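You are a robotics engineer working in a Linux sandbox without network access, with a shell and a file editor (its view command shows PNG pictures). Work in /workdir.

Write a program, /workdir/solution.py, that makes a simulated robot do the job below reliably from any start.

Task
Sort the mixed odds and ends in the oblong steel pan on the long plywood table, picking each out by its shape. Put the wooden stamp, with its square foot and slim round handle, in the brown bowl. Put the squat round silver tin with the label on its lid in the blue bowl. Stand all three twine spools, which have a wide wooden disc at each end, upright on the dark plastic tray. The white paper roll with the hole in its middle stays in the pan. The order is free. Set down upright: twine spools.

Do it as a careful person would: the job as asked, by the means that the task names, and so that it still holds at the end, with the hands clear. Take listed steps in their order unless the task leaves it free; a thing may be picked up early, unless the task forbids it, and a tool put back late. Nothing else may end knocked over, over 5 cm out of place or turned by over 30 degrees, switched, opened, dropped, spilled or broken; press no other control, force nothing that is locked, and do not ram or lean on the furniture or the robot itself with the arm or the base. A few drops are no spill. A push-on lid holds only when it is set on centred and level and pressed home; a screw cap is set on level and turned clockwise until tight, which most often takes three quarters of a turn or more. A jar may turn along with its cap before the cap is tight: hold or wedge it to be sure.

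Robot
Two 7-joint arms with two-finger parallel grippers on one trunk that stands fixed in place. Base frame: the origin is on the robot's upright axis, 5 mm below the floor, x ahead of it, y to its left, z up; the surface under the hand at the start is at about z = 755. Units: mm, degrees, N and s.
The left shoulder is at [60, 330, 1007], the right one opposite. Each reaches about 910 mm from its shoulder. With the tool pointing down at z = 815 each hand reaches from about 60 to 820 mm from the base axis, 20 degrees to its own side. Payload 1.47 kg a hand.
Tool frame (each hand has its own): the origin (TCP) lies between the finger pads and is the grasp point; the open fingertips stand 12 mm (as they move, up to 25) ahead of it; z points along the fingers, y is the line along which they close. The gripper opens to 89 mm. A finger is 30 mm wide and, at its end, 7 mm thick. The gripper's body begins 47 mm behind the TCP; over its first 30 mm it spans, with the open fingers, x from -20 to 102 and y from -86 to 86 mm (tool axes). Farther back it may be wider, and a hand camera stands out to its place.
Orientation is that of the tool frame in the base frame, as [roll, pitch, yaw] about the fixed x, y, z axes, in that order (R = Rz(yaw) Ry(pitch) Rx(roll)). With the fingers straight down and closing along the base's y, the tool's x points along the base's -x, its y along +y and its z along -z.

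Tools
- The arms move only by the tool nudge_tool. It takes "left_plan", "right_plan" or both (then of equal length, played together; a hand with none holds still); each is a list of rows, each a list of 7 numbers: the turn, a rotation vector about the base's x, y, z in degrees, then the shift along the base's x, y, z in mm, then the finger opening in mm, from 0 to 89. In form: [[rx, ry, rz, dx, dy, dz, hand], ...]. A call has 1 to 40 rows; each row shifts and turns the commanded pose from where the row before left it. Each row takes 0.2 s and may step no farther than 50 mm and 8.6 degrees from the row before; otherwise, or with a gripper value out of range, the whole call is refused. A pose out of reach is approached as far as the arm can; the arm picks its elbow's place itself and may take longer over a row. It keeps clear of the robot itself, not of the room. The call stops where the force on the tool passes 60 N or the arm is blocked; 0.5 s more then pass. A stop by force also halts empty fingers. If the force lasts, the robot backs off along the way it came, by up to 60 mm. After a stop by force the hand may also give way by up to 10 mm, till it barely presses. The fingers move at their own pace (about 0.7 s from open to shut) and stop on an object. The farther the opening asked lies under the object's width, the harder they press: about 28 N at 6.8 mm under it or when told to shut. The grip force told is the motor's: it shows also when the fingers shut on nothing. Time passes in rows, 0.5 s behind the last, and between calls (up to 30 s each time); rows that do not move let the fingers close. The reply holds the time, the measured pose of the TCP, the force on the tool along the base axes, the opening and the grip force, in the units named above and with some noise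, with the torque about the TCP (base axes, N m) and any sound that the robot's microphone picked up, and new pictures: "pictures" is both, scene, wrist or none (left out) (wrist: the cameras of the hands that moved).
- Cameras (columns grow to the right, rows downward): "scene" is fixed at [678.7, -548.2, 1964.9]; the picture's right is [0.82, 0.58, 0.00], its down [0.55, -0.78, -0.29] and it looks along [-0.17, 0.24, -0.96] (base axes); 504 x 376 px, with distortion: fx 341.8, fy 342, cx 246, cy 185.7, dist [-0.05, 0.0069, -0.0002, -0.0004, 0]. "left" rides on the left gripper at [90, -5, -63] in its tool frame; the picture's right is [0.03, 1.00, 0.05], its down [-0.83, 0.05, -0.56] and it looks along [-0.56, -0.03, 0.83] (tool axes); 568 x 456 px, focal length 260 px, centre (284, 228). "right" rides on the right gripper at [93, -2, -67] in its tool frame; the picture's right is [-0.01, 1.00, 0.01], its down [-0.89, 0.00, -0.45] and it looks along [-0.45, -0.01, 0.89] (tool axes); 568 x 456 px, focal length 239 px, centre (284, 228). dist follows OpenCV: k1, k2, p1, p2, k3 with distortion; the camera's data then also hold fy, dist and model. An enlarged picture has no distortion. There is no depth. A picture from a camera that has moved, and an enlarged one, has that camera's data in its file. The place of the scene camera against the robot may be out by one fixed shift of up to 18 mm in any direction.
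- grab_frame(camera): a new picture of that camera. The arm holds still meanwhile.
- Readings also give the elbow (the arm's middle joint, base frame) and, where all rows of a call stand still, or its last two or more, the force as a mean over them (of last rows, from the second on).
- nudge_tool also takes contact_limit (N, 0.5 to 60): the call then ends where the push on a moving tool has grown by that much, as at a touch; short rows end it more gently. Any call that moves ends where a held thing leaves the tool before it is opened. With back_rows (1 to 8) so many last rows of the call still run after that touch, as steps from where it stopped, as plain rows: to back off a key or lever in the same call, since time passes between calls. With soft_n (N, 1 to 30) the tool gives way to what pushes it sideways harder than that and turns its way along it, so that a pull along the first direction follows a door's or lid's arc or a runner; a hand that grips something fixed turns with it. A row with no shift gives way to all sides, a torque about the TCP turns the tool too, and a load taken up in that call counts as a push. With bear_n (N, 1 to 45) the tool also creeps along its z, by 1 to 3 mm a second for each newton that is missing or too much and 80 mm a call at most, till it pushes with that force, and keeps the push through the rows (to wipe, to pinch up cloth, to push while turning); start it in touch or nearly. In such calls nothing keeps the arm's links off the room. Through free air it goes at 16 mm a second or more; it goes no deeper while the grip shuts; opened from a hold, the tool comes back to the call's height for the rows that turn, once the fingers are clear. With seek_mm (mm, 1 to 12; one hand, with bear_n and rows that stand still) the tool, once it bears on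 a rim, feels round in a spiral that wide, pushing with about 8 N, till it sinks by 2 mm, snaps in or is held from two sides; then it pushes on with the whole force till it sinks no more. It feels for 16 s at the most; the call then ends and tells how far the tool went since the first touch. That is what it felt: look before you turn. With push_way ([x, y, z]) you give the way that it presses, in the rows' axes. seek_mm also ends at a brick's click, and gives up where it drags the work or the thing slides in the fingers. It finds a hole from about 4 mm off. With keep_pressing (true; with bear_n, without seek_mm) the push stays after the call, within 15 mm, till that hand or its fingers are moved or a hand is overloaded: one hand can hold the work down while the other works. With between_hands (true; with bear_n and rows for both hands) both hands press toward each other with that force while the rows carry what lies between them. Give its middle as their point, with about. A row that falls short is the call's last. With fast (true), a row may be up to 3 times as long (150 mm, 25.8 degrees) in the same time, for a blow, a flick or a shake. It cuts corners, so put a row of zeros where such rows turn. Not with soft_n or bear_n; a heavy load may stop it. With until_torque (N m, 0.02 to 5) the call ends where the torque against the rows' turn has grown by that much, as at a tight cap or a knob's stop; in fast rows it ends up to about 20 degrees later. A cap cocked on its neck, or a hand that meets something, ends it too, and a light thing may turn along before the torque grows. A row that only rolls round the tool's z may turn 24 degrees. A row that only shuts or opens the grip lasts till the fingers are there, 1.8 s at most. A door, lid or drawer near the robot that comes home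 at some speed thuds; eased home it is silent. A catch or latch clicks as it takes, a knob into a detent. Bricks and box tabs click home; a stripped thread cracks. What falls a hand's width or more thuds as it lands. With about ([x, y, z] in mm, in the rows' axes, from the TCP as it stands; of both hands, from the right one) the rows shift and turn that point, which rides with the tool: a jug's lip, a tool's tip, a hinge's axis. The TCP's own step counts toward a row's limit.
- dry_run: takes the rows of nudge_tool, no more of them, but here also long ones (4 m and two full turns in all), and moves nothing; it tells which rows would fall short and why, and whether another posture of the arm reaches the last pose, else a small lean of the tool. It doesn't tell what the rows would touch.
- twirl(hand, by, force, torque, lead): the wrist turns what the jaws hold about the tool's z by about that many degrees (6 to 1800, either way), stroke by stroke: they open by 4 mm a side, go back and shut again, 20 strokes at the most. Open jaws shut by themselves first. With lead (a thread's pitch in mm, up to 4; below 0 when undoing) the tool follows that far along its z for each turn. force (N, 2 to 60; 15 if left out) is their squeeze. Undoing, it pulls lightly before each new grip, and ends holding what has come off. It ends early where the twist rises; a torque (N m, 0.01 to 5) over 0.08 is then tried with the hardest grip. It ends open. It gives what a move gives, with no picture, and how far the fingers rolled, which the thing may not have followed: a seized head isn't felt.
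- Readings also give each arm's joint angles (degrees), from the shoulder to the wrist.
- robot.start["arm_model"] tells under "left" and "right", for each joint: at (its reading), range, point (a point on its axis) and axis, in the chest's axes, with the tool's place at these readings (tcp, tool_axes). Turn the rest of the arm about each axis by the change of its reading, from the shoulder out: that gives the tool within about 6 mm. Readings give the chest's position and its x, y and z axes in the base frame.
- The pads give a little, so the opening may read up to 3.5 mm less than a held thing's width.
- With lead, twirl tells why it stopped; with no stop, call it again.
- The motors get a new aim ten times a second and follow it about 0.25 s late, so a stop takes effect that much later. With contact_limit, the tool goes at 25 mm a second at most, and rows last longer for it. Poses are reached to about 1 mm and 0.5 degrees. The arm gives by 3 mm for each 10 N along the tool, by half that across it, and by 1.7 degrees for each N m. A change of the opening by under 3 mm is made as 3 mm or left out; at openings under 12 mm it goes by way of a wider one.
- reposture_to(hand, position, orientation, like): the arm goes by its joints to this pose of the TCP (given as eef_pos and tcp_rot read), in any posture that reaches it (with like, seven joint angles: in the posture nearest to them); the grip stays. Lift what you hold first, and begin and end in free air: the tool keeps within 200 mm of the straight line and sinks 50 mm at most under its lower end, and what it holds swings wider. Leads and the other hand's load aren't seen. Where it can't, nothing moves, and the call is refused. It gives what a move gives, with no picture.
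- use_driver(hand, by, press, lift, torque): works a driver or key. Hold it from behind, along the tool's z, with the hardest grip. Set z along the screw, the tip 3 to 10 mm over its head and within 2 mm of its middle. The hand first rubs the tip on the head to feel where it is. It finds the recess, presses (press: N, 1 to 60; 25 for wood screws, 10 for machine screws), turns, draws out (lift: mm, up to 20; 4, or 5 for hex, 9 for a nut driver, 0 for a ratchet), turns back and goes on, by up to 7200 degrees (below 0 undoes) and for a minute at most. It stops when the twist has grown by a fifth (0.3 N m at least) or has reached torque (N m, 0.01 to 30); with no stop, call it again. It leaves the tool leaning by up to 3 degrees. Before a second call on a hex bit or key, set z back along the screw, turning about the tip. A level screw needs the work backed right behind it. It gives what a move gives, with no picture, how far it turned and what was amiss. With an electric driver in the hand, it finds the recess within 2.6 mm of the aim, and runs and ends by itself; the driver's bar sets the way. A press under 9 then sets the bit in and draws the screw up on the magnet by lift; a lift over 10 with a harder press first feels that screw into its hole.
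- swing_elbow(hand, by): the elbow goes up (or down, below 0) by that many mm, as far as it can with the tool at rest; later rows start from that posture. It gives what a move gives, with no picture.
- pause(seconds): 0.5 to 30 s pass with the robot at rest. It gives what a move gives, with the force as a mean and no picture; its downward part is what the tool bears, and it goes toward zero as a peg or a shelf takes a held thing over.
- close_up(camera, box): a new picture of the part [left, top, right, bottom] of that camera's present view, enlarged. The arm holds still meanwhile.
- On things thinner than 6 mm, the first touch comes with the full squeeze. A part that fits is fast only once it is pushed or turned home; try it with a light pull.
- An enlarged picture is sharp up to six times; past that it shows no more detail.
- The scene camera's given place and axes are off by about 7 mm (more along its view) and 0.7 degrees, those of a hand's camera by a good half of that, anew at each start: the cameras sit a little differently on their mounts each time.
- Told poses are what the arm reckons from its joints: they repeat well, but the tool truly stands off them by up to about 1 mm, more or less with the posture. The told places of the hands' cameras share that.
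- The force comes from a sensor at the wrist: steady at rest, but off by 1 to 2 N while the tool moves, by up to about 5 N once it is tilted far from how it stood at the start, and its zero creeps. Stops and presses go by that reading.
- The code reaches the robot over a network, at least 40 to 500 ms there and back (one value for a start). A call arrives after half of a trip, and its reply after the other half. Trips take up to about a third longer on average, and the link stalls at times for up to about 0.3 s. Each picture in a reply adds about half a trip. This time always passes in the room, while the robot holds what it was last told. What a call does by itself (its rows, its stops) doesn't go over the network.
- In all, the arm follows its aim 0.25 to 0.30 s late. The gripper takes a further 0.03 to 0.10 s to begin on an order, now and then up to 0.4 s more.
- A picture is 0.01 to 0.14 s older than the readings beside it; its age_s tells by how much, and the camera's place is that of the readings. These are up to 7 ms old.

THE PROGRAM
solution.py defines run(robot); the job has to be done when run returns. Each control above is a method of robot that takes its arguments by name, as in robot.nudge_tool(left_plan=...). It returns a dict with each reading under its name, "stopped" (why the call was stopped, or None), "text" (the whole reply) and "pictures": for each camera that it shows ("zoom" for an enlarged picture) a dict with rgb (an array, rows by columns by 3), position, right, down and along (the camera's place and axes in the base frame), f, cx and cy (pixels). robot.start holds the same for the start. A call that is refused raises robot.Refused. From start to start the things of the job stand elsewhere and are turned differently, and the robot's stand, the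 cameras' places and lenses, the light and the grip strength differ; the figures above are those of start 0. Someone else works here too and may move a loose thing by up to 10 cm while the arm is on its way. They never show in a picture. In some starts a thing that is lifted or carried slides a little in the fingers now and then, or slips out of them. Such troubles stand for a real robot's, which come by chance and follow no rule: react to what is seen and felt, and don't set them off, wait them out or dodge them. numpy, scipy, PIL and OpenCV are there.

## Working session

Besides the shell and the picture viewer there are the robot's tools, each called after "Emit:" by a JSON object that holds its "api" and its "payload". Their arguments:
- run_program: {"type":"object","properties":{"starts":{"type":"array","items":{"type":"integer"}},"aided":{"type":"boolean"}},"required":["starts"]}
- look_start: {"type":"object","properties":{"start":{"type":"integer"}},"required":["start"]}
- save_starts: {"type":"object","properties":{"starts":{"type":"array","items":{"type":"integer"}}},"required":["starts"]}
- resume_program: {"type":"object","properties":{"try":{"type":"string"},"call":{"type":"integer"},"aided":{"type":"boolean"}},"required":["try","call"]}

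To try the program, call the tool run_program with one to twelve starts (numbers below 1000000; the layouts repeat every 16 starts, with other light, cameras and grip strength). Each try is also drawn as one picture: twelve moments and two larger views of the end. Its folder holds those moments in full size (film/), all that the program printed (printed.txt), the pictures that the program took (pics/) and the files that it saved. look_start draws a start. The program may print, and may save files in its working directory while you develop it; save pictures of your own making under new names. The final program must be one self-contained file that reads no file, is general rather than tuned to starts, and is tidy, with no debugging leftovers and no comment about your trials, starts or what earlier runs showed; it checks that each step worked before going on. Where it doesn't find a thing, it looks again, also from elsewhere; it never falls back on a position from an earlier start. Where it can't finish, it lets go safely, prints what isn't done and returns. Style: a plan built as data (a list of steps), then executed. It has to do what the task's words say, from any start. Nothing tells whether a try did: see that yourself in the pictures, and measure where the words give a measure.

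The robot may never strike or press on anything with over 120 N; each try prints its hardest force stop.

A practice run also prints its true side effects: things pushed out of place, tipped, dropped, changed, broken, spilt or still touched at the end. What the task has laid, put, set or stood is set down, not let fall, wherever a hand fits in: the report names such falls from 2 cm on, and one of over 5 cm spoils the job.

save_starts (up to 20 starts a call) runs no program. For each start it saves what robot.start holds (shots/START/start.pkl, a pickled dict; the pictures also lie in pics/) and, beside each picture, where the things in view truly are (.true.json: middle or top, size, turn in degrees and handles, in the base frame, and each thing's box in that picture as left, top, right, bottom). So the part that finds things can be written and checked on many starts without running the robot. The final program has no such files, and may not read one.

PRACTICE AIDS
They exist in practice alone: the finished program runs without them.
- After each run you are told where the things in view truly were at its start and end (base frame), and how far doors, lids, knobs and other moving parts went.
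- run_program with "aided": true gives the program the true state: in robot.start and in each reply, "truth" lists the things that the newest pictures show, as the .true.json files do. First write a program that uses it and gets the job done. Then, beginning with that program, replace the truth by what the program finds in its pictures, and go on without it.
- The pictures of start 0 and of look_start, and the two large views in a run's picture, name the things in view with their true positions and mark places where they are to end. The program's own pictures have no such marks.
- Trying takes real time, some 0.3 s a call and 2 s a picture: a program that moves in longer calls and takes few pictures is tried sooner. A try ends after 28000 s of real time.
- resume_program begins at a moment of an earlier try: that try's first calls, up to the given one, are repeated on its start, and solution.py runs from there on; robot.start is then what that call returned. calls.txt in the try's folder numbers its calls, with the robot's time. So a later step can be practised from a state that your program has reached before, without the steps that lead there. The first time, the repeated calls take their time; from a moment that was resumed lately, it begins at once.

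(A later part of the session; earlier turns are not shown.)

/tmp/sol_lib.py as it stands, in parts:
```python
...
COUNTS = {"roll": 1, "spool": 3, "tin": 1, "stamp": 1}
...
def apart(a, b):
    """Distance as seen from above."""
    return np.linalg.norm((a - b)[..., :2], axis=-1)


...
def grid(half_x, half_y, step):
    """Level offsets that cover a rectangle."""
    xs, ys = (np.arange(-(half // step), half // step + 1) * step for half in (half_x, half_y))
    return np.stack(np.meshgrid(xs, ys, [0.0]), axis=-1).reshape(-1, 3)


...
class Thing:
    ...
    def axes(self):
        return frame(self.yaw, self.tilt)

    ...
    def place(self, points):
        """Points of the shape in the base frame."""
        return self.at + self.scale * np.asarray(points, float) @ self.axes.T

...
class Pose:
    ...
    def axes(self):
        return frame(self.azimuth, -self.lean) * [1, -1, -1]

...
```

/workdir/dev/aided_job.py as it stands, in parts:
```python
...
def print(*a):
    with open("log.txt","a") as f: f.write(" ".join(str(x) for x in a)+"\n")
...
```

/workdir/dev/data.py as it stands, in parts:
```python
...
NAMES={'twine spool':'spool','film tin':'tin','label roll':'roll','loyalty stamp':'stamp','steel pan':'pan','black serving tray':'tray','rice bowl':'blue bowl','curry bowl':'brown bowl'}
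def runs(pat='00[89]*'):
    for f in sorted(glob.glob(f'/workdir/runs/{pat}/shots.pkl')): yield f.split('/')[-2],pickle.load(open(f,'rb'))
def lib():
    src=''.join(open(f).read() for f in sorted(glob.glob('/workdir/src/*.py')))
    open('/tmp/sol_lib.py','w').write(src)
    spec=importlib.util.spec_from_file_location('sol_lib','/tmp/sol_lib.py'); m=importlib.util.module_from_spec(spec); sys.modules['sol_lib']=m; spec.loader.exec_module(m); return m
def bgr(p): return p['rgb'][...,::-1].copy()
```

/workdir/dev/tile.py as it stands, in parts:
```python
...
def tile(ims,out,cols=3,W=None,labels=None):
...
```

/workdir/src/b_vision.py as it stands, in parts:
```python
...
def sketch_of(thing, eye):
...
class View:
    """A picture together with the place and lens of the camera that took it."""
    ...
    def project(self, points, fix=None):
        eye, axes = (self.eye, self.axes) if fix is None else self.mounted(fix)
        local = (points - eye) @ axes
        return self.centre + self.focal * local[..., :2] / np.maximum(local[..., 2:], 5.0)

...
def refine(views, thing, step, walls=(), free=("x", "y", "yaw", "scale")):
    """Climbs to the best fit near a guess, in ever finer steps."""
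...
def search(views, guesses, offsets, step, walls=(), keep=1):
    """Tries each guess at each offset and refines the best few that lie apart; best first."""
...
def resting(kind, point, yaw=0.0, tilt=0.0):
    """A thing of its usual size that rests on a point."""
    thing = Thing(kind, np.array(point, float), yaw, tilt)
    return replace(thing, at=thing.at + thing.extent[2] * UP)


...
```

```bash
cd /workdir && cat dev/aided_job.py dev/data.py dev/tile.py dev/geo.py dev/tr.py dev/t_hold.py dev/brief.py
```

```text
import pickle, time
def print(*a):
    with open("log.txt","a") as f: f.write(" ".join(str(x) for x in a)+"\n")
NAMES={'twine spool':'spool','film tin':'tin','label roll':'roll','loyalty stamp':'stamp','steel pan':'pan','black serving tray':'tray','rice bowl':'blue bowl','curry bowl':'brown bowl'}
class Table:
    def __init__(s): s.holders={}; s.things=[]; s.z=755
    def obstacles(s,but): return [t for t in [*s.holders.values(),*s.things] if t is not but]
def conv(t): 
    k=NAMES[t['name']]; return Thing(k,np.array(t['centre']),t['yaw'],t['tilt'],t['size'][1]/300 if k=='pan' else 1)
def run(robot):
    arms=[Arm(robot,'left'),Arm(robot,'right')]; table=Table(); shots=[dict(tag='start',pic=robot.start['pictures']['scene'],truth=robot.start['truth'],side=None,reading=None)]
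    def rec(tag,r,cam,arm=None):
        shots.append(dict(tag=tag,pic=r['pictures'][cam],truth=r['truth'],side=arm and arm.side,reading=arm and {k:v for k,v in arm.reading.items() if k not in('pictures','truth','text','arm_model')}))
        return [conv(t) for t in r['truth'] if t['name'] in NAMES]
    def park(a):
        s=1 if a.side=='left' else -1
        if a.pose.at[2]<930: a.move(a.pose.at_height(930))
        g=Pose(a.shoulder+380*heading(s*68)+[0,0,40],s*68)
        if np.linalg.norm(g.at-a.pose.at)>10 and not a.move(g): print('PARK FAIL',a.reading['text'][-300:])
    def survey():
        for a in arms: park(a)
        r=robot.grab_frame(camera='scene'); L=rec('scene',r,'scene'); z=r['pictures']['scene']
        if not table.holders:
            L=[conv(t) for t in robot.start['truth']]
            table.holders={t.kind:t for t in L if t.kind in HOLDERS}; table.things=[t for t in L if t.kind not in HOLDERS]; table.z=table.holders['tray'].bottom
        sync(L,'survey')
        return z
    def zoom(z,t,half):
        H,W=z['rgb'].shape[:2]; d=t.at-z['position']; w=d@z['along']; u=z['cx']+z['f']*(d@z['right'])/w; v=z['cy']+z['f']*(d@z['down'])/w; s=half*z['f']/w
        rec('zoom '+t.kind,robot.close_up(camera='scene',box=[max(0,u-s),max(0,v-s),min(W,u+s),min(H,v+s)]),'zoom')
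    def look(a,tag):
        L=rec(tag,robot.grab_frame(camera=a.side),a.side,a)
        return L
    def sync(L,tag,held=None):
        for t in L:
            c=[o for o in table.obstacles(None) if o.kind==t.kind]
            if not c: continue
            free=[o for o in c if not any(np.linalg.norm(o.at-u.at)<3 for u in L if u is not t)] or c
            o=min(free,key=lambda o:np.linalg.norm(o.at-t.at))
            if o is not held and np.linalg.norm(o.at-t.at)>2.5: print('  MOVED',tag,t.kind,o.at,'by',t.at-o.at,round(wrap(t.yaw-o.yaw)),t.tilt)
            o.at,o.yaw,o.tilt=t.at,t.yaw,t.tilt
    def mv(a,tag,*p,**k):
        ok=a.move(*p,**k)
        if not ok and tag!='set': print('  STOP',tag,(a.reading['stopped'] or str([v for k,v in a.reading.items() if 'out of reach' in k]))[:110],a.read('eef_pos'))
        return ok
    z=survey(); rec('zoom all',robot.close_up(camera='scene',box=[0,0,504,376]),'zoom'); zoom(z,table.holders['pan'],200)
    cal=set()
    for n in range(8):
        todo=[t for t in table.things if table.holders[GOALS[t.kind]].outside_by(t.at)>0 and t.stands]
        t0=time.process_time()
        R=[(best_route(arms,t,table.holders[GOALS[t.kind]],table),t) for t in todo]; R=[r for r in R if r[0]]
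        if not R: break
        route,t=max(R,key=lambda r:r[0].merit); a=route.arm; g=route.grasp; H=table.holders[GOALS[t.kind]]
        print(t.kind,a.side,'lean',g.pose.lean,'tw',round(a.twist(g.pose)),'open',g.opening,'merit',round(g.merit,1),round(route.spot.merit,1),'cpu',round(time.process_time()-t0,1))
        park(arms[a.side=='left'])
        if a.side not in cal:
            cal.add(a.side)
            for tw,ln,d in ((-85,5,270),(0,32,290),(0,0,230),(85,5,270)):
                mv(a,'cal',viewing_pose(a,table.holders['pan'].at,tw,ln,d)); sync(look(a,'cal'),'cal')
        for k in range(3):
            a.opening=g.opening; mv(a,'hover',g.pose.raised(90)); old=t.at; sync(look(a,'hover '+t.kind),'hover')
            g=best_grasp(a,t,g.pose.lean,table)
            if g is None or apart(old,t.at)<3: break
        if g is None: continue
        a.opening=g.opening; mv(a,'pre',g.pose.raised(90)); mv(a,'pre',g.pose.raised(60))
        ok=mv(a,'down',g.pose,5,4); sync(look(a,'down '+t.kind),'down')
        if not ok or apart(old,t.at)>5: mv(a,'up',g.pose.raised(90)); continue
        w=a.grip(0); load=load_of(t,g.pose,g.width); log=[]
        def inhand(tag):
            L=look(a,tag+' '+t.kind); p=a.measured_pose(); c=[u for u in L if u.kind==t.kind]
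            if c:
                u=min(c,key=lambda u:np.linalg.norm(u.at-p.at)); t.at=u.at; d=(u.at-p.at)@p.axes-load.at
                log.append(f"{tag} {np.round(d).astype(int).tolist()} t{u.tilt} w{a.read('grip_width')}")
            sync(L,tag,t)
            return a.read('grip_width')>g.width-8
        ok=mv(a,'lift',g.pose.raised(88),30); ok=inhand('lift') and ok
        if ok:
            s=best_spot(a,load,g.pose.lean,H,table).pose
            ok=mv(a,'carry',replace(s.raised(88),at=s.raised(88).at-50*heading(s.azimuth)),35); ok=inhand('carry') and ok
        if ok:
            s=best_spot(a,load,g.pose.lean,H,table).pose
            ok=mv(a,'over',s.raised(88),30) and mv(a,'low',s.raised(28),25); ok=inhand('low') and ok
        if ok:
            free=mv(a,'set',s.raised(-22),2.5,3); inhand('set'); log.append(f'dz {a.pose.at[2]-s.at[2]:.1f} free {free}')
            a.grip(g.width+(7 if t.kind=='tin' else 16)); mv(a,'rise',a.pose.raised(95),30); z0=t.at.copy(); inhand('after'); log[-1]=f'after {t.at-z0} t{t.tilt}'
        print('   ','; '.join(log))
        if not ok:
            robot.pause(seconds=1); a.opening=89; z=survey(); print('  LOST',[(u.kind,u.at,u.tilt) for u in table.things if u.kind==t.kind]); zoom(z,table.holders['pan'],200)
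    z=survey()
    for k,h in table.holders.items(): zoom(z,h,{'pan':200,'tray':270}.get(k,110))
    print('left:',[(t.kind,t.tilt) for t in table.things if table.holders[GOALS[t.kind]].outside_by(t.at)>0 or not t.stands])
    pickle.dump(shots,open('shots.pkl','wb'))
import pickle,glob,numpy as np,cv2,sys,importlib.util
sys.path.insert(0,'/workdir/dev')
from tile import tile
NAMES={'twine spool':'spool','film tin':'tin','label roll':'roll','loyalty stamp':'stamp','steel pan':'pan','black serving tray':'tray','rice bowl':'blue bowl','curry bowl':'brown bowl'}
def runs(pat='00[89]*'):
    for f in sorted(glob.glob(f'/workdir/runs/{pat}/shots.pkl')): yield f.split('/')[-2],pickle.load(open(f,'rb'))
def lib():
    src=''.join(open(f).read() for f in sorted(glob.glob('/workdir/src/*.py')))
    open('/tmp/sol_lib.py','w').write(src)
    spec=importlib.util.spec_from_file_location('sol_lib','/tmp/sol_lib.py'); m=importlib.util.module_from_spec(spec); sys.modules['sol_lib']=m; spec.loader.exec_module(m); return m
def bgr(p): return p['rgb'][...,::-1].copy()
import sys,cv2,numpy as np
def tile(ims,out,cols=3,W=None,labels=None):
    ims=[cv2.imread(i) if isinstance(i,str) else i for i in ims]
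    if W: ims=[cv2.resize(i,(W,int(i.shape[0]*W/i.shape[1])),interpolation=cv2.INTER_AREA) for i in ims]
    h=max(i.shape[0] for i in ims); w=max(i.shape[1] for i in ims)
    rows=(len(ims)+cols-1)//cols
    o=np.zeros((rows*h,cols*w,3),np.uint8)
    for k,i in enumerate(ims):
        if i.ndim==2: i=cv2.cvtColor(i,cv2.COLOR_GRAY2BGR)
        i=i.copy()
        if labels: cv2.putText(i,str(labels[k]),(4,14),0,0.5,(0,255,255),1)
        o[k//cols*h:k//cols*h+i.shape[0],k%cols*w:k%cols*w+i.shape[1]]=i
    cv2.imwrite(out,o)
if __name__=='__main__':
    tile(sys.argv[3:],'/workdir/dev/t.png',int(sys.argv[1]),int(sys.argv[2]),[a.split('/')[-1] for a in sys.argv[3:]])
import pickle,sys,json,cv2,numpy as np
sys.path.insert(0,'/workdir/dev')
from tile import tile
def proj(p,X):
    d=X-np.array(p['position']); w=d@np.array(p['along'])
    return p['cx']+p['f']*(d@np.array(p['right']))/w, p['cy']+p['f']*(d@np.array(p['down']))/w
def plane(p,o,a,b,ra,rb,s=4,grid=10,gamma=1):
    A,B=np.meshgrid(np.arange(ra[0],ra[1],1/s),np.arange(rb[0],rb[1],1/s))
    X=np.array(o)+A[...,None]*np.array(a)+B[...,None]*np.array(b)
    u,v=proj(p,X); im=cv2.remap(p['rgb'][...,::-1].copy(),(u-.5).astype('f4'),(v-.5).astype('f4'),cv2.INTER_CUBIC)
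    im=(255*(im/255.)**gamma).astype('u1')
    for x in range(int(np.ceil(ra[0]/grid))*grid,int(ra[1]),grid):
        cv2.putText(im,str(x),(int((x-ra[0])*s)-8,10),0,0.33,(0,255,255),1)
        for y in range(int(np.ceil(rb[0]/grid))*grid,int(rb[1]),grid):
            cv2.circle(im,(int((x-ra[0])*s),int((y-rb[0])*s)),1,(0,255,0),-1)
            cv2.putText(im,str(y),(0,int((y-rb[0])*s)+3),0,0.33,(0,255,255),1)
    return im
def pic(f):
    p=json.load(open(f+'.json')); p={k:(np.array(v) if isinstance(v,list) else v) for k,v in p.items()}; p['rgb']=cv2.imread(f+'.png')[...,::-1].copy(); return p
import json,pickle,sys
def truth(s):
    out={}
    for c in ['scene','left','right']:
        for t in json.load(open(f'/workdir/shots/{s}/pics/000_{c}.true.json'))['things']:
            out.setdefault((t['name'],tuple(t['centre'])),dict(t,cams=''))['cams']+=c[0]
    return [out[k] for k in sorted(out)]
if __name__=='__main__':
  for s in range(20):
    d=pickle.load(open(f'/workdir/shots/{s}/start.pkl','rb'))
    print('---',s,d['left_eef_pos'],d['left_tcp_rot'],d['right_eef_pos'],d['right_tcp_rot'],d['pictures']['scene']['position'],d['pictures']['scene']['f'])
    for t in truth(s):
        print('   ',t['name'][:12].ljust(12),[int(v) for v in t['centre']],[int(v) for v in t['size']],int(t['yaw']),t['tilt'],[int(v) for v in t['foot_top_z']],t['cams'])
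from data import *
import time
m=lib(); from tr import truth
Z=np.zeros(6)
def find(view,kind,z=755):
    yaws=range(0,180,10) if kind in('pan','tray') else [0]
    step=20 if kind=='tray' else 14 if kind=='pan' else 9
    return m.search([view],[m.resting(kind,[650,0,z],y) for y in yaws],m.grid(500,950,step),step,keep=3)
for s in range(20):
    p=pickle.load(open(f'/workdir/shots/{s}/start.pkl','rb'))['pictures']['scene']
    K=np.array([[p['f'],0,p['cx']],[0,p['fy'],p['cy']],[0,0,1]]); p['rgb']=cv2.undistort(p['rgb'],K,p['dist'])
    v=m.View('scene',p,Z); T={NAMES[t['name']]:t for t in truth(s)}; o=[]; t0=time.time()
    for k in m.HOLDERS:
        F=find(v,k); b=F[0]; other=[f.score for f in F if m.apart(f.at,b.at)>40]+[0]
        o.append(f"{k[:5]} {m.apart(b.at,np.array(T[k]['centre'])):3.0f} {b.score:.2f}/{max(other):.2f} s{b.scale/(T[k]['size'][1]/300 if k=='pan' else 1):.2f}"+(f" y{(b.yaw-T[k]['yaw']+90)%180-90:4.1f}" if k in('pan','tray') else ''))
    print(s,' | '.join(o),round(time.time()-t0,1))
import sys,re,glob
for f in sorted(glob.glob(sys.argv[1]+'/log.txt')):
    print('==',f)
    for l in open(f):
        l=l.rstrip()
        if l.startswith('    lift') and 'set [' in l:
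            m=re.search(r'set (\[.*?\] t\d+).*dz (\S+) free (\w+); after (.*)',l); print(' ->',m.group(1),'dz',m.group(2),m.group(3)[0],m.group(4))
        elif l.startswith(' ') or l.startswith('left'): print('\n'+l[:200])
        else: print(re.sub(r' tw.*merit| cpu.*','',l),end='')
```

```bash
cd /workdir/dev && cat > /tmp/v.py <<'E'
import sys; sys.path.insert(0,'/workdir/dev')
from data import *
ims=[];lab=[]
for n,S in runs():
    s=[s for s in S if s['tag']=='zoom pan'][0]; ims.append(bgr(s['pic'])); lab.append(n); print(n,s['pic']['rgb'].shape,s['pic']['f'],len(S))
tile(ims,'/workdir/dev/t.png',4,460,lab)
n,S=next(runs('009_start4'))
print([s['tag'] for s in S])
S=[s for s in S if s['side']][:20]
tile([bgr(s['pic']) for s in S],'/workdir/dev/t2.png',5,380,[s['tag'] for s in S])
E
python3 /tmp/v.py
```

```text
008_start3 (376, 504, 3) 1036.2 52
009_start0 (376, 504, 3) 1138.1 52
009_start1 (376, 504, 3) 1075.5 52
009_start13 (376, 504, 3) 1166.1 53
009_start16 (376, 504, 3) 1109.3 52
009_start2 (376, 504, 3) 1109.7 54
009_start4 (376, 504, 3) 1056.0 52
009_start7 (376, 504, 3) 1109.2 52
009_start8 (376, 504, 3) 1102.0 57
009_start9 (376, 504, 3) 1016.5 52
['start', 'scene', 'zoom all', 'zoom pan', 'cal', 'cal', 'cal', 'cal', 'hover tin', 'down tin', 'lift tin', 'carry tin', 'low tin', 'set tin', 'after tin', 'hover spool', 'down spool', 'lift spool', 'carry spool', 'low spool', 'set spool', 'after spool', 'cal', 'cal', 'cal', 'cal', 'hover stamp', 'down stamp', 'lift stamp', 'carry stamp', 'low stamp', 'set stamp', 'after stamp', 'hover spool', 'down spool', 'lift spool', 'carry spool', 'low spool', 'set spool', 'after spool', 'hover spool', 'down spool', 'lift spool', 'carry spool', 'low spool', 'set spool', 'after spool', 'scene', 'zoom brown bowl', 'zoom blue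 bowl', 'zoom tray', 'zoom pan']
```

View /workdir/dev/t.png

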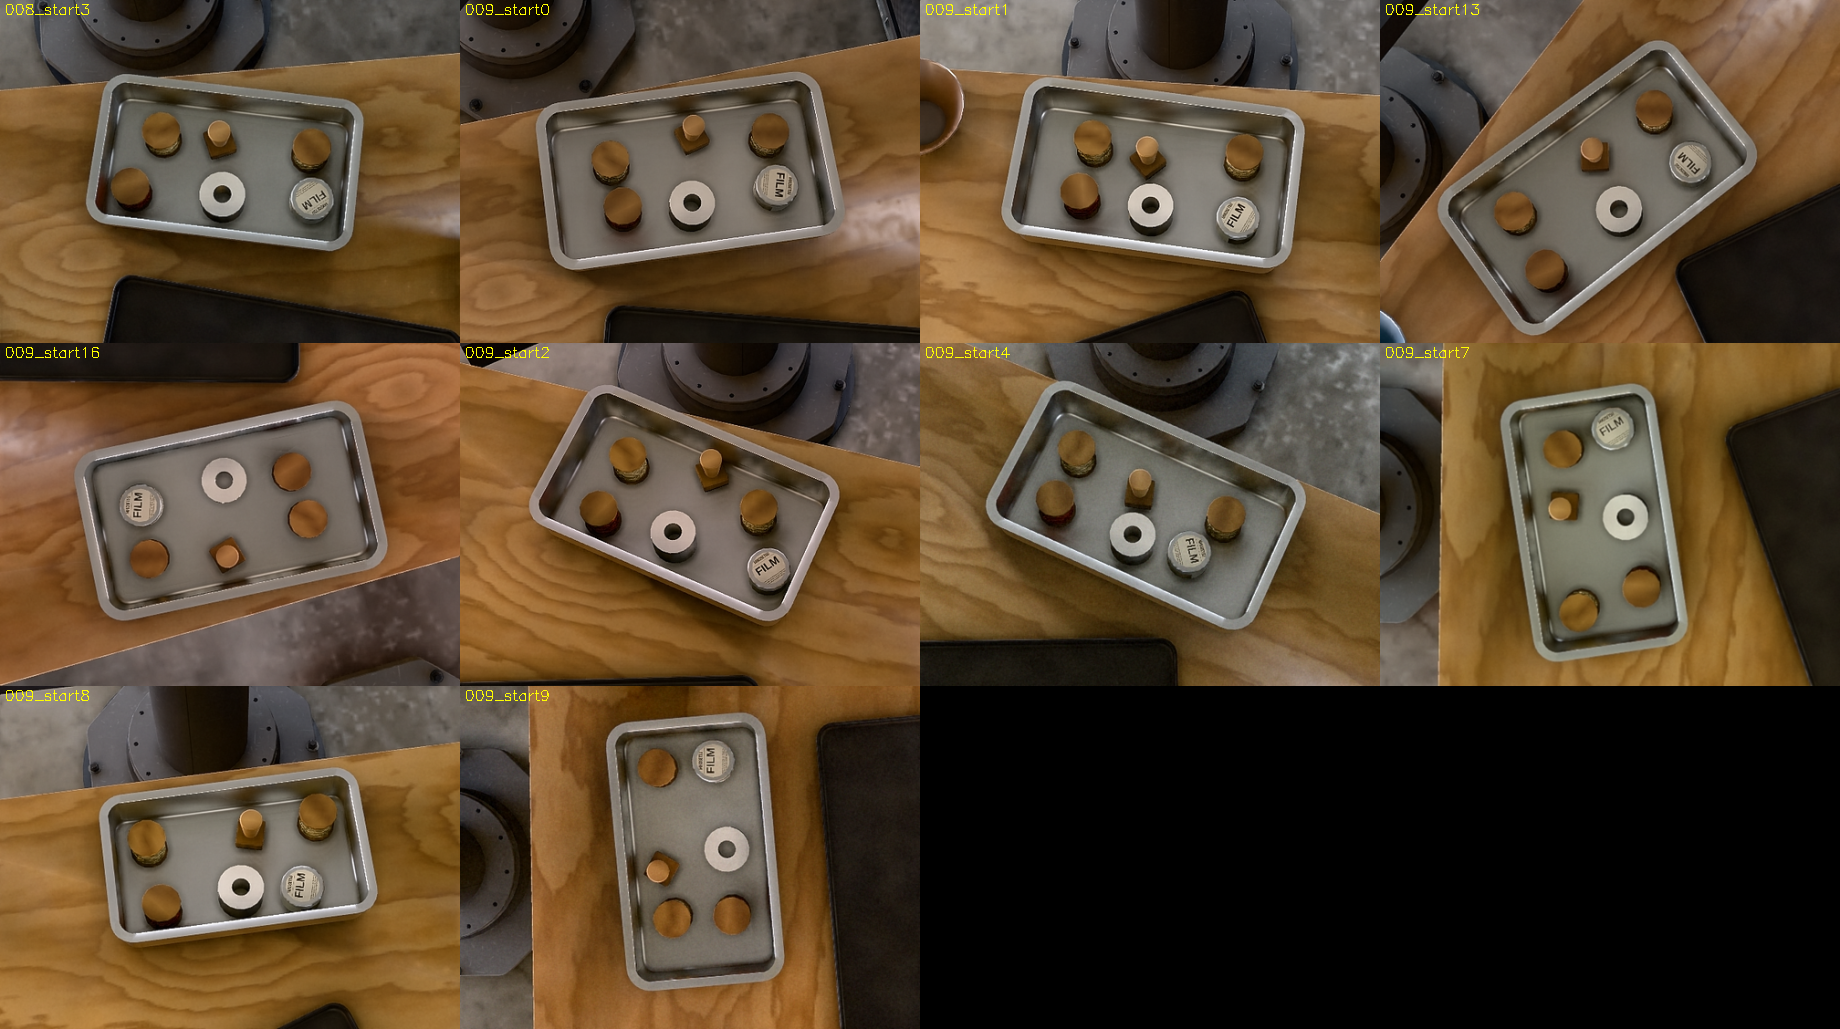

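View /workdir/dev/t2.png

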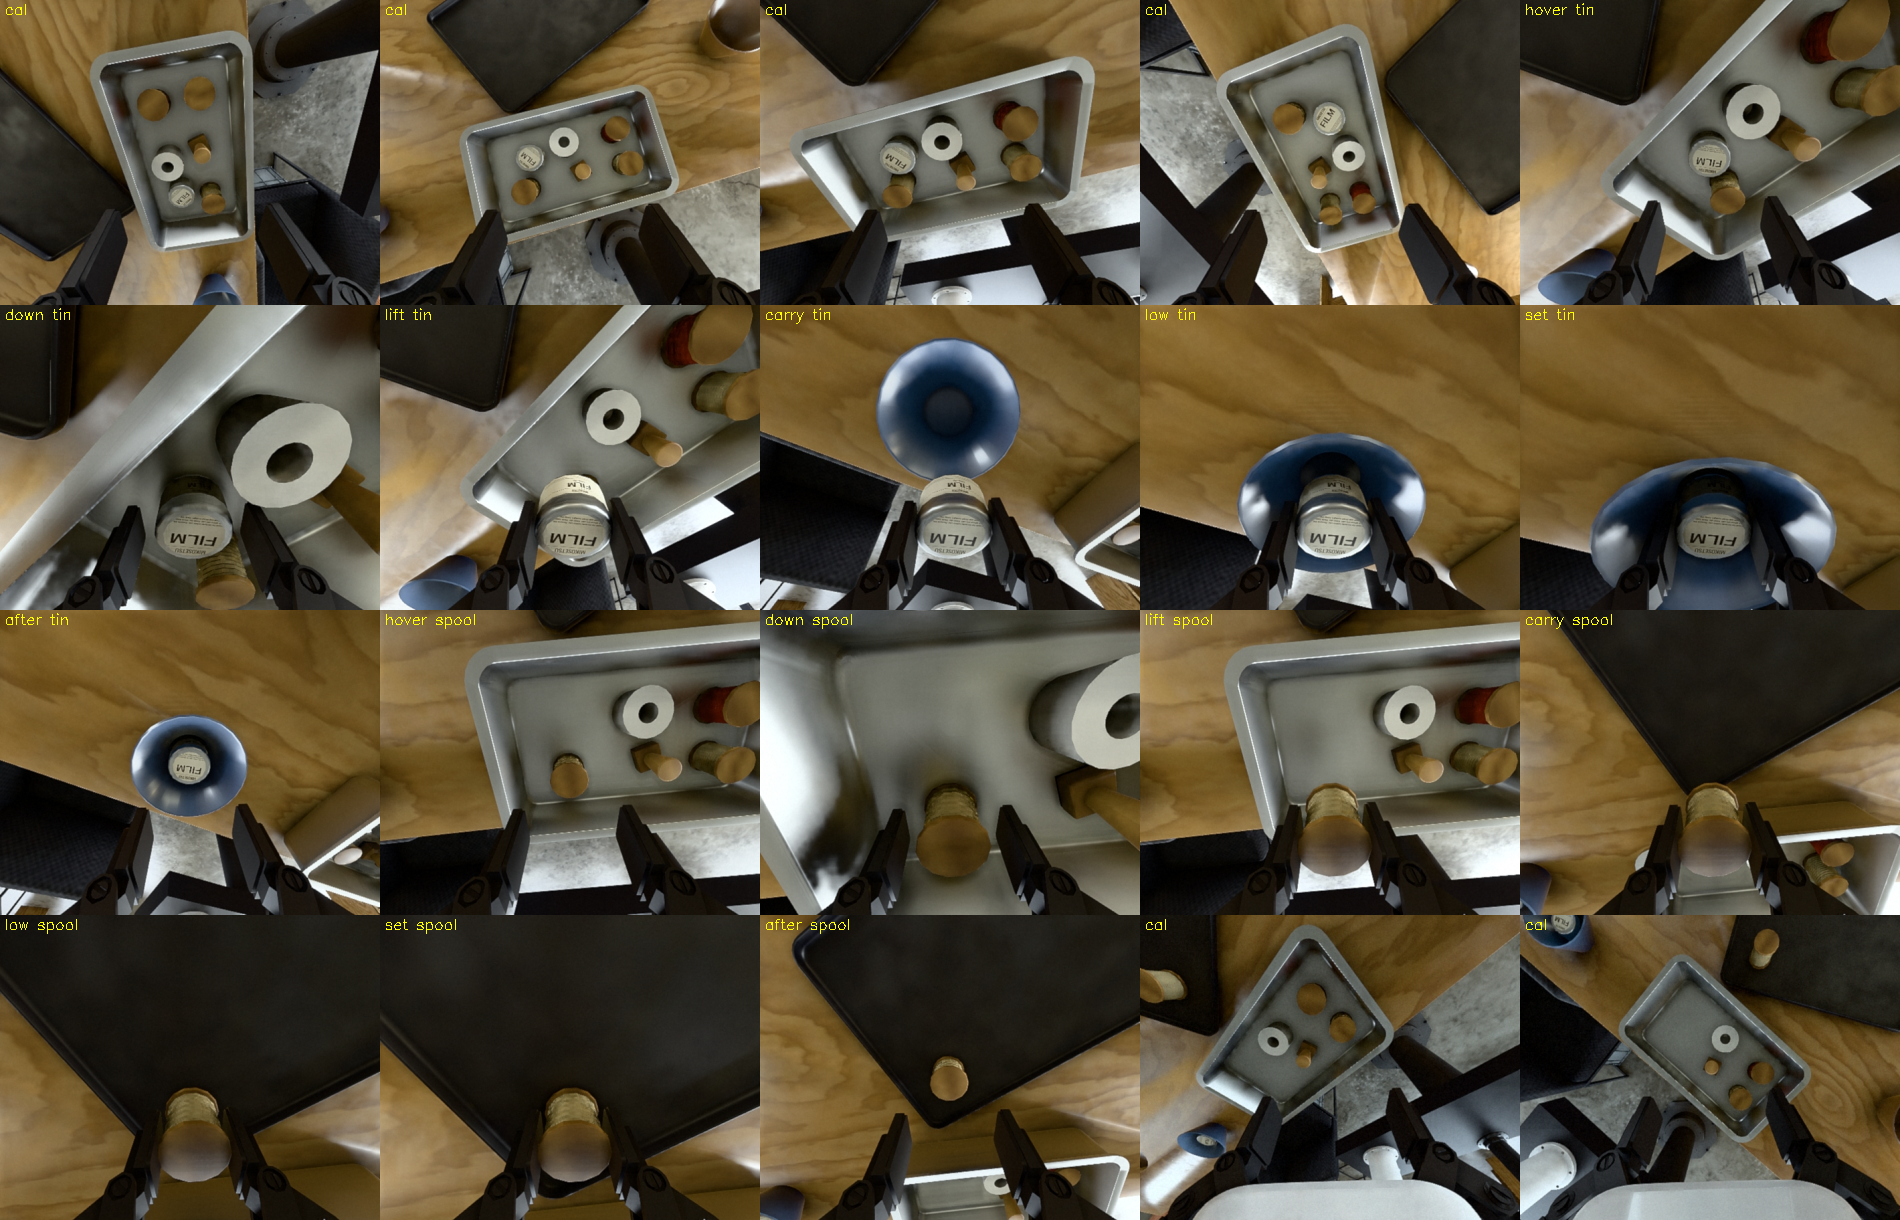

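```bash
cd /workdir/dev && cat >> data.py <<'E'
def conv(m,t):
    k=NAMES[t['name']]; return m.Thing(k,np.array(t['centre'],float),t['yaw'],t['tilt'],t['size'][1]/300 if k=='pan' else 1)
def things(m,s): return [conv(m,t) for t in s['truth'] if t['name'] in NAMES]
def draw(m,v,T,im=None,k=2,col=(0,255,0),text=True):
    if im is None:
        im=v.rgb[...,::-1]*(0.5+0.5*v.free[...,None])+np.array([60,0,0])*(1-v.free[...,None]); im=cv2.resize(im.clip(0,255).astype('u1'),None,fx=k,fy=k,interpolation=cv2.INTER_CUBIC)
    for t in T:
        sk=m.sketch_of(t,v.eye)
        for p in v.project(t.place(sk.points)):
            if np.abs(p).max()<3000: cv2.circle(im,(int(p[0]*k*8-4),int(p[1]*k*8-4)),6,col,-1,cv2.LINE_AA,3)
        p=v.project(t.at)
        if text and np.abs(p).max()<3000: cv2.putText(im,f'{t.kind[:5]} {t.score:.2f}',(int(p[0]*k)-30,int(p[1]*k)),0,0.5,(255,255,0),1)
    return im
E
cat > t_small.py <<'E'
from data import *
import time
m=lib(); Z=np.zeros(6); ims=[]
def find(view,kind,z=755):
    yaws=range(0,180,10) if kind in('pan','tray') else [0]
    step=20 if kind=='tray' else 14 if kind=='pan' else 9
    return m.search([view],[m.resting(kind,[650,0,z],y) for y in yaws],m.grid(500,950,step),step,keep=3)
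for n,S in runs():
    T=things(m,S[0])+things(m,S[1])
    va=m.View('scene',S[2]['pic'],Z); v=m.View('scene',S[3]['pic'],Z)
    pan=find(va,'pan')[0]; p2=m.refine([v],pan,5); tp=[t for t in T if t.kind=='pan'][0]
    print(n,'pan',round(pan.score,2),round(p2.score,2),np.round(p2.at-tp.at),round(p2.scale/tp.scale,3))
    off=p2.at-tp.at; out=[p2]; t0=time.time()
    for k in m.COUNTS:
        G=[m.resting(k,[*p2.at[:2],759],y) for y in ((0,30,60) if k=='stamp' else (0,))]
        F=m.search([v],G,m.grid(70,135,3)@p2.axes.T,3,[p2],keep=6); o=[]; got=[]
        for f in F:
            if any(m.apart(f.at,g.at)<15 for g in got): continue
            got.append(f); t=min([t for t in T if t.kind in m.COUNTS],key=lambda t:m.apart(t.at+off,f.at))
            o.append(f"{t.kind if m.apart(t.at+off,f.at)<8 else '-'} {f.score:.2f} s{f.scale:.2f}")
        print('   ',k,' | '.join(o[:m.COUNTS[k]+2])); out+=got[:m.COUNTS[k]]
    print('   time',round(time.time()-t0,1))
    ims.append(draw(m,v,out))
tile(ims[:4],'t.png',2)
E
python3 t_small.py
```

```text
008_start3 pan 0.7 0.72 [-3. -4. 14.] 1.015
    roll roll 0.77 s1.01 | - 0.18 s1.02 | - 0.16 s0.90
    spool spool 0.83 s0.99 | spool 0.78 s0.99 | spool 0.74 s0.99 | stamp 0.46 s0.90
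    tin tin 0.54 s0.97 | - 0.27 s1.04 | roll 0.25 s1.04
    stamp stamp 0.62 s1.03 | spool 0.28 s1.05 | spool 0.24 s1.07
   time 0.7
009_start0 pan 0.74 0.76 [ 0. -5. -2.] 1.018
    roll roll 0.75 s1.01 | - 0.18 s1.09 | - 0.17 s0.98
    spool spool 0.82 s1.00 | spool 0.77 s1.00 | spool 0.73 s1.00 | stamp 0.44 s0.97
    tin tin 0.52 s1.06 | roll 0.28 s1.12 | - 0.26 s0.97
    stamp stamp 0.63 s1.05 | - 0.27 s1.07 | - 0.25 s1.00
   time 0.6
009_start1 pan 0.71 0.8 [11.  5.  4.] 1.014
    roll roll 0.76 s1.01 | - 0.14 s1.02 | - 0.14 s0.98
    spool spool 0.80 s0.99 | spool 0.76 s1.00 | spool 0.71 s1.01 | stamp 0.35 s0.96
    tin tin 0.42 s0.98 | - 0.29 s1.05 | - 0.29 s0.94
    stamp stamp 0.66 s1.03 | spool 0.30 s1.03 | spool 0.25 s1.00
   time 0.6
009_start13 pan 0.78 0.78 [  3. -20.   8.] 1.012
    roll roll 0.78 s1.01 | - 0.24 s1.03 | - 0.16 s0.96
    spool spool 0.83 s0.99 | spool 0.79 s1.00 | spool 0.72 s1.00 | stamp 0.49 s0.91
    tin tin 0.56 s0.96 | roll 0.34 s1.06 | - 0.32 s1.02
    stamp stamp 0.69 s1.03 | spool 0.27 s1.11 | spool 0.24 s0.99
   time 0.7
009_start16 pan 0.8 0.81 [ 2. -4. -2.] 1.022
    roll roll 0.76 s1.02 | tin 0.25 s0.95 | - 0.20 s1.03
    spool spool 0.87 s1.01 | spool 0.84 s1.01 | spool 0.82 s1.01 | stamp 0.46 s0.99
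    tin tin 0.60 s0.95 | - 0.29 s0.99 | - 0.26 s0.91
    stamp stamp 0.73 s1.04 | - 0.28 s1.09 | - 0.23 s0.94
   time 0.6
009_start2 pan 0.57 0.7 [-4. -2. 12.] 1.005
    roll roll 0.77 s0.99 | - 0.21 s0.94 | - 0.16 s1.00
    spool spool 0.77 s0.99 | spool 0.74 s0.99 | spool 0.73 s0.98 | stamp 0.35 s0.99
    tin tin 0.45 s1.04 | - 0.28 s1.05 | roll 0.27 s1.12
    stamp stamp 0.63 s1.01 | spool 0.33 s0.97 | - 0.27 s0.99
   time 0.6
009_start4 pan 0.63 0.72 [-3. -7. -2.] 1.028
    roll roll 0.77 s1.02 | - 0.16 s0.95 | - 0.15 s0.99
    spool spool 0.78 s1.01 | spool 0.74 s1.01 | spool 0.73 s1.01 | stamp 0.37 s0.92
    tin tin 0.52 s0.97 | - 0.31 s1.01 | - 0.27 s0.92
    stamp stamp 0.61 s1.01 | spool 0.32 s1.03 | spool 0.31 s1.07
   time 0.7
009_start7 pan 0.72 0.83 [-16.  -7.   2.] 1.02
    roll roll 0.84 s1.01 | - 0.19 s1.05 | - 0.19 s0.97
    spool spool 0.84 s1.01 | spool 0.83 s1.00 | spool 0.81 s1.00 | stamp 0.52 s0.88
    tin tin 0.54 s0.97 | roll 0.40 s1.12 | - 0.30 s1.02
    stamp stamp 0.68 s1.05 | - 0.28 s1.01 | - 0.26 s0.98
   time 0.7
009_start8 pan 0.74 0.78 [10.  6. 14.] 1.012
    roll roll 0.73 s1.01 | - 0.21 s1.02 | - 0.18 s0.96
    spool spool 0.81 s0.99 | spool 0.77 s1.01 | spool 0.70 s1.01 | stamp 0.44 s0.96
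    tin tin 0.50 s1.05 | - 0.27 s1.01 | - 0.27 s0.92
    stamp stamp 0.63 s1.03 | spool 0.29 s0.98 | spool 0.28 s0.99
   time 0.6
009_start9 pan 0.81 0.83 [7. 8. 2.] 1.008
    roll roll 0.66 s1.00 | - 0.20 s1.08 | - 0.12 s0.89
    spool spool 0.86 s0.99 | spool 0.85 s0.99 | spool 0.84 s1.00 | stamp 0.48 s0.88
    tin tin 0.57 s0.97 | roll 0.45 s1.04 | - 0.21 s0.96
    stamp stamp 0.70 s1.04 | - 0.28 s0.98 | spool 0.25 s1.05
   time 0.6
```

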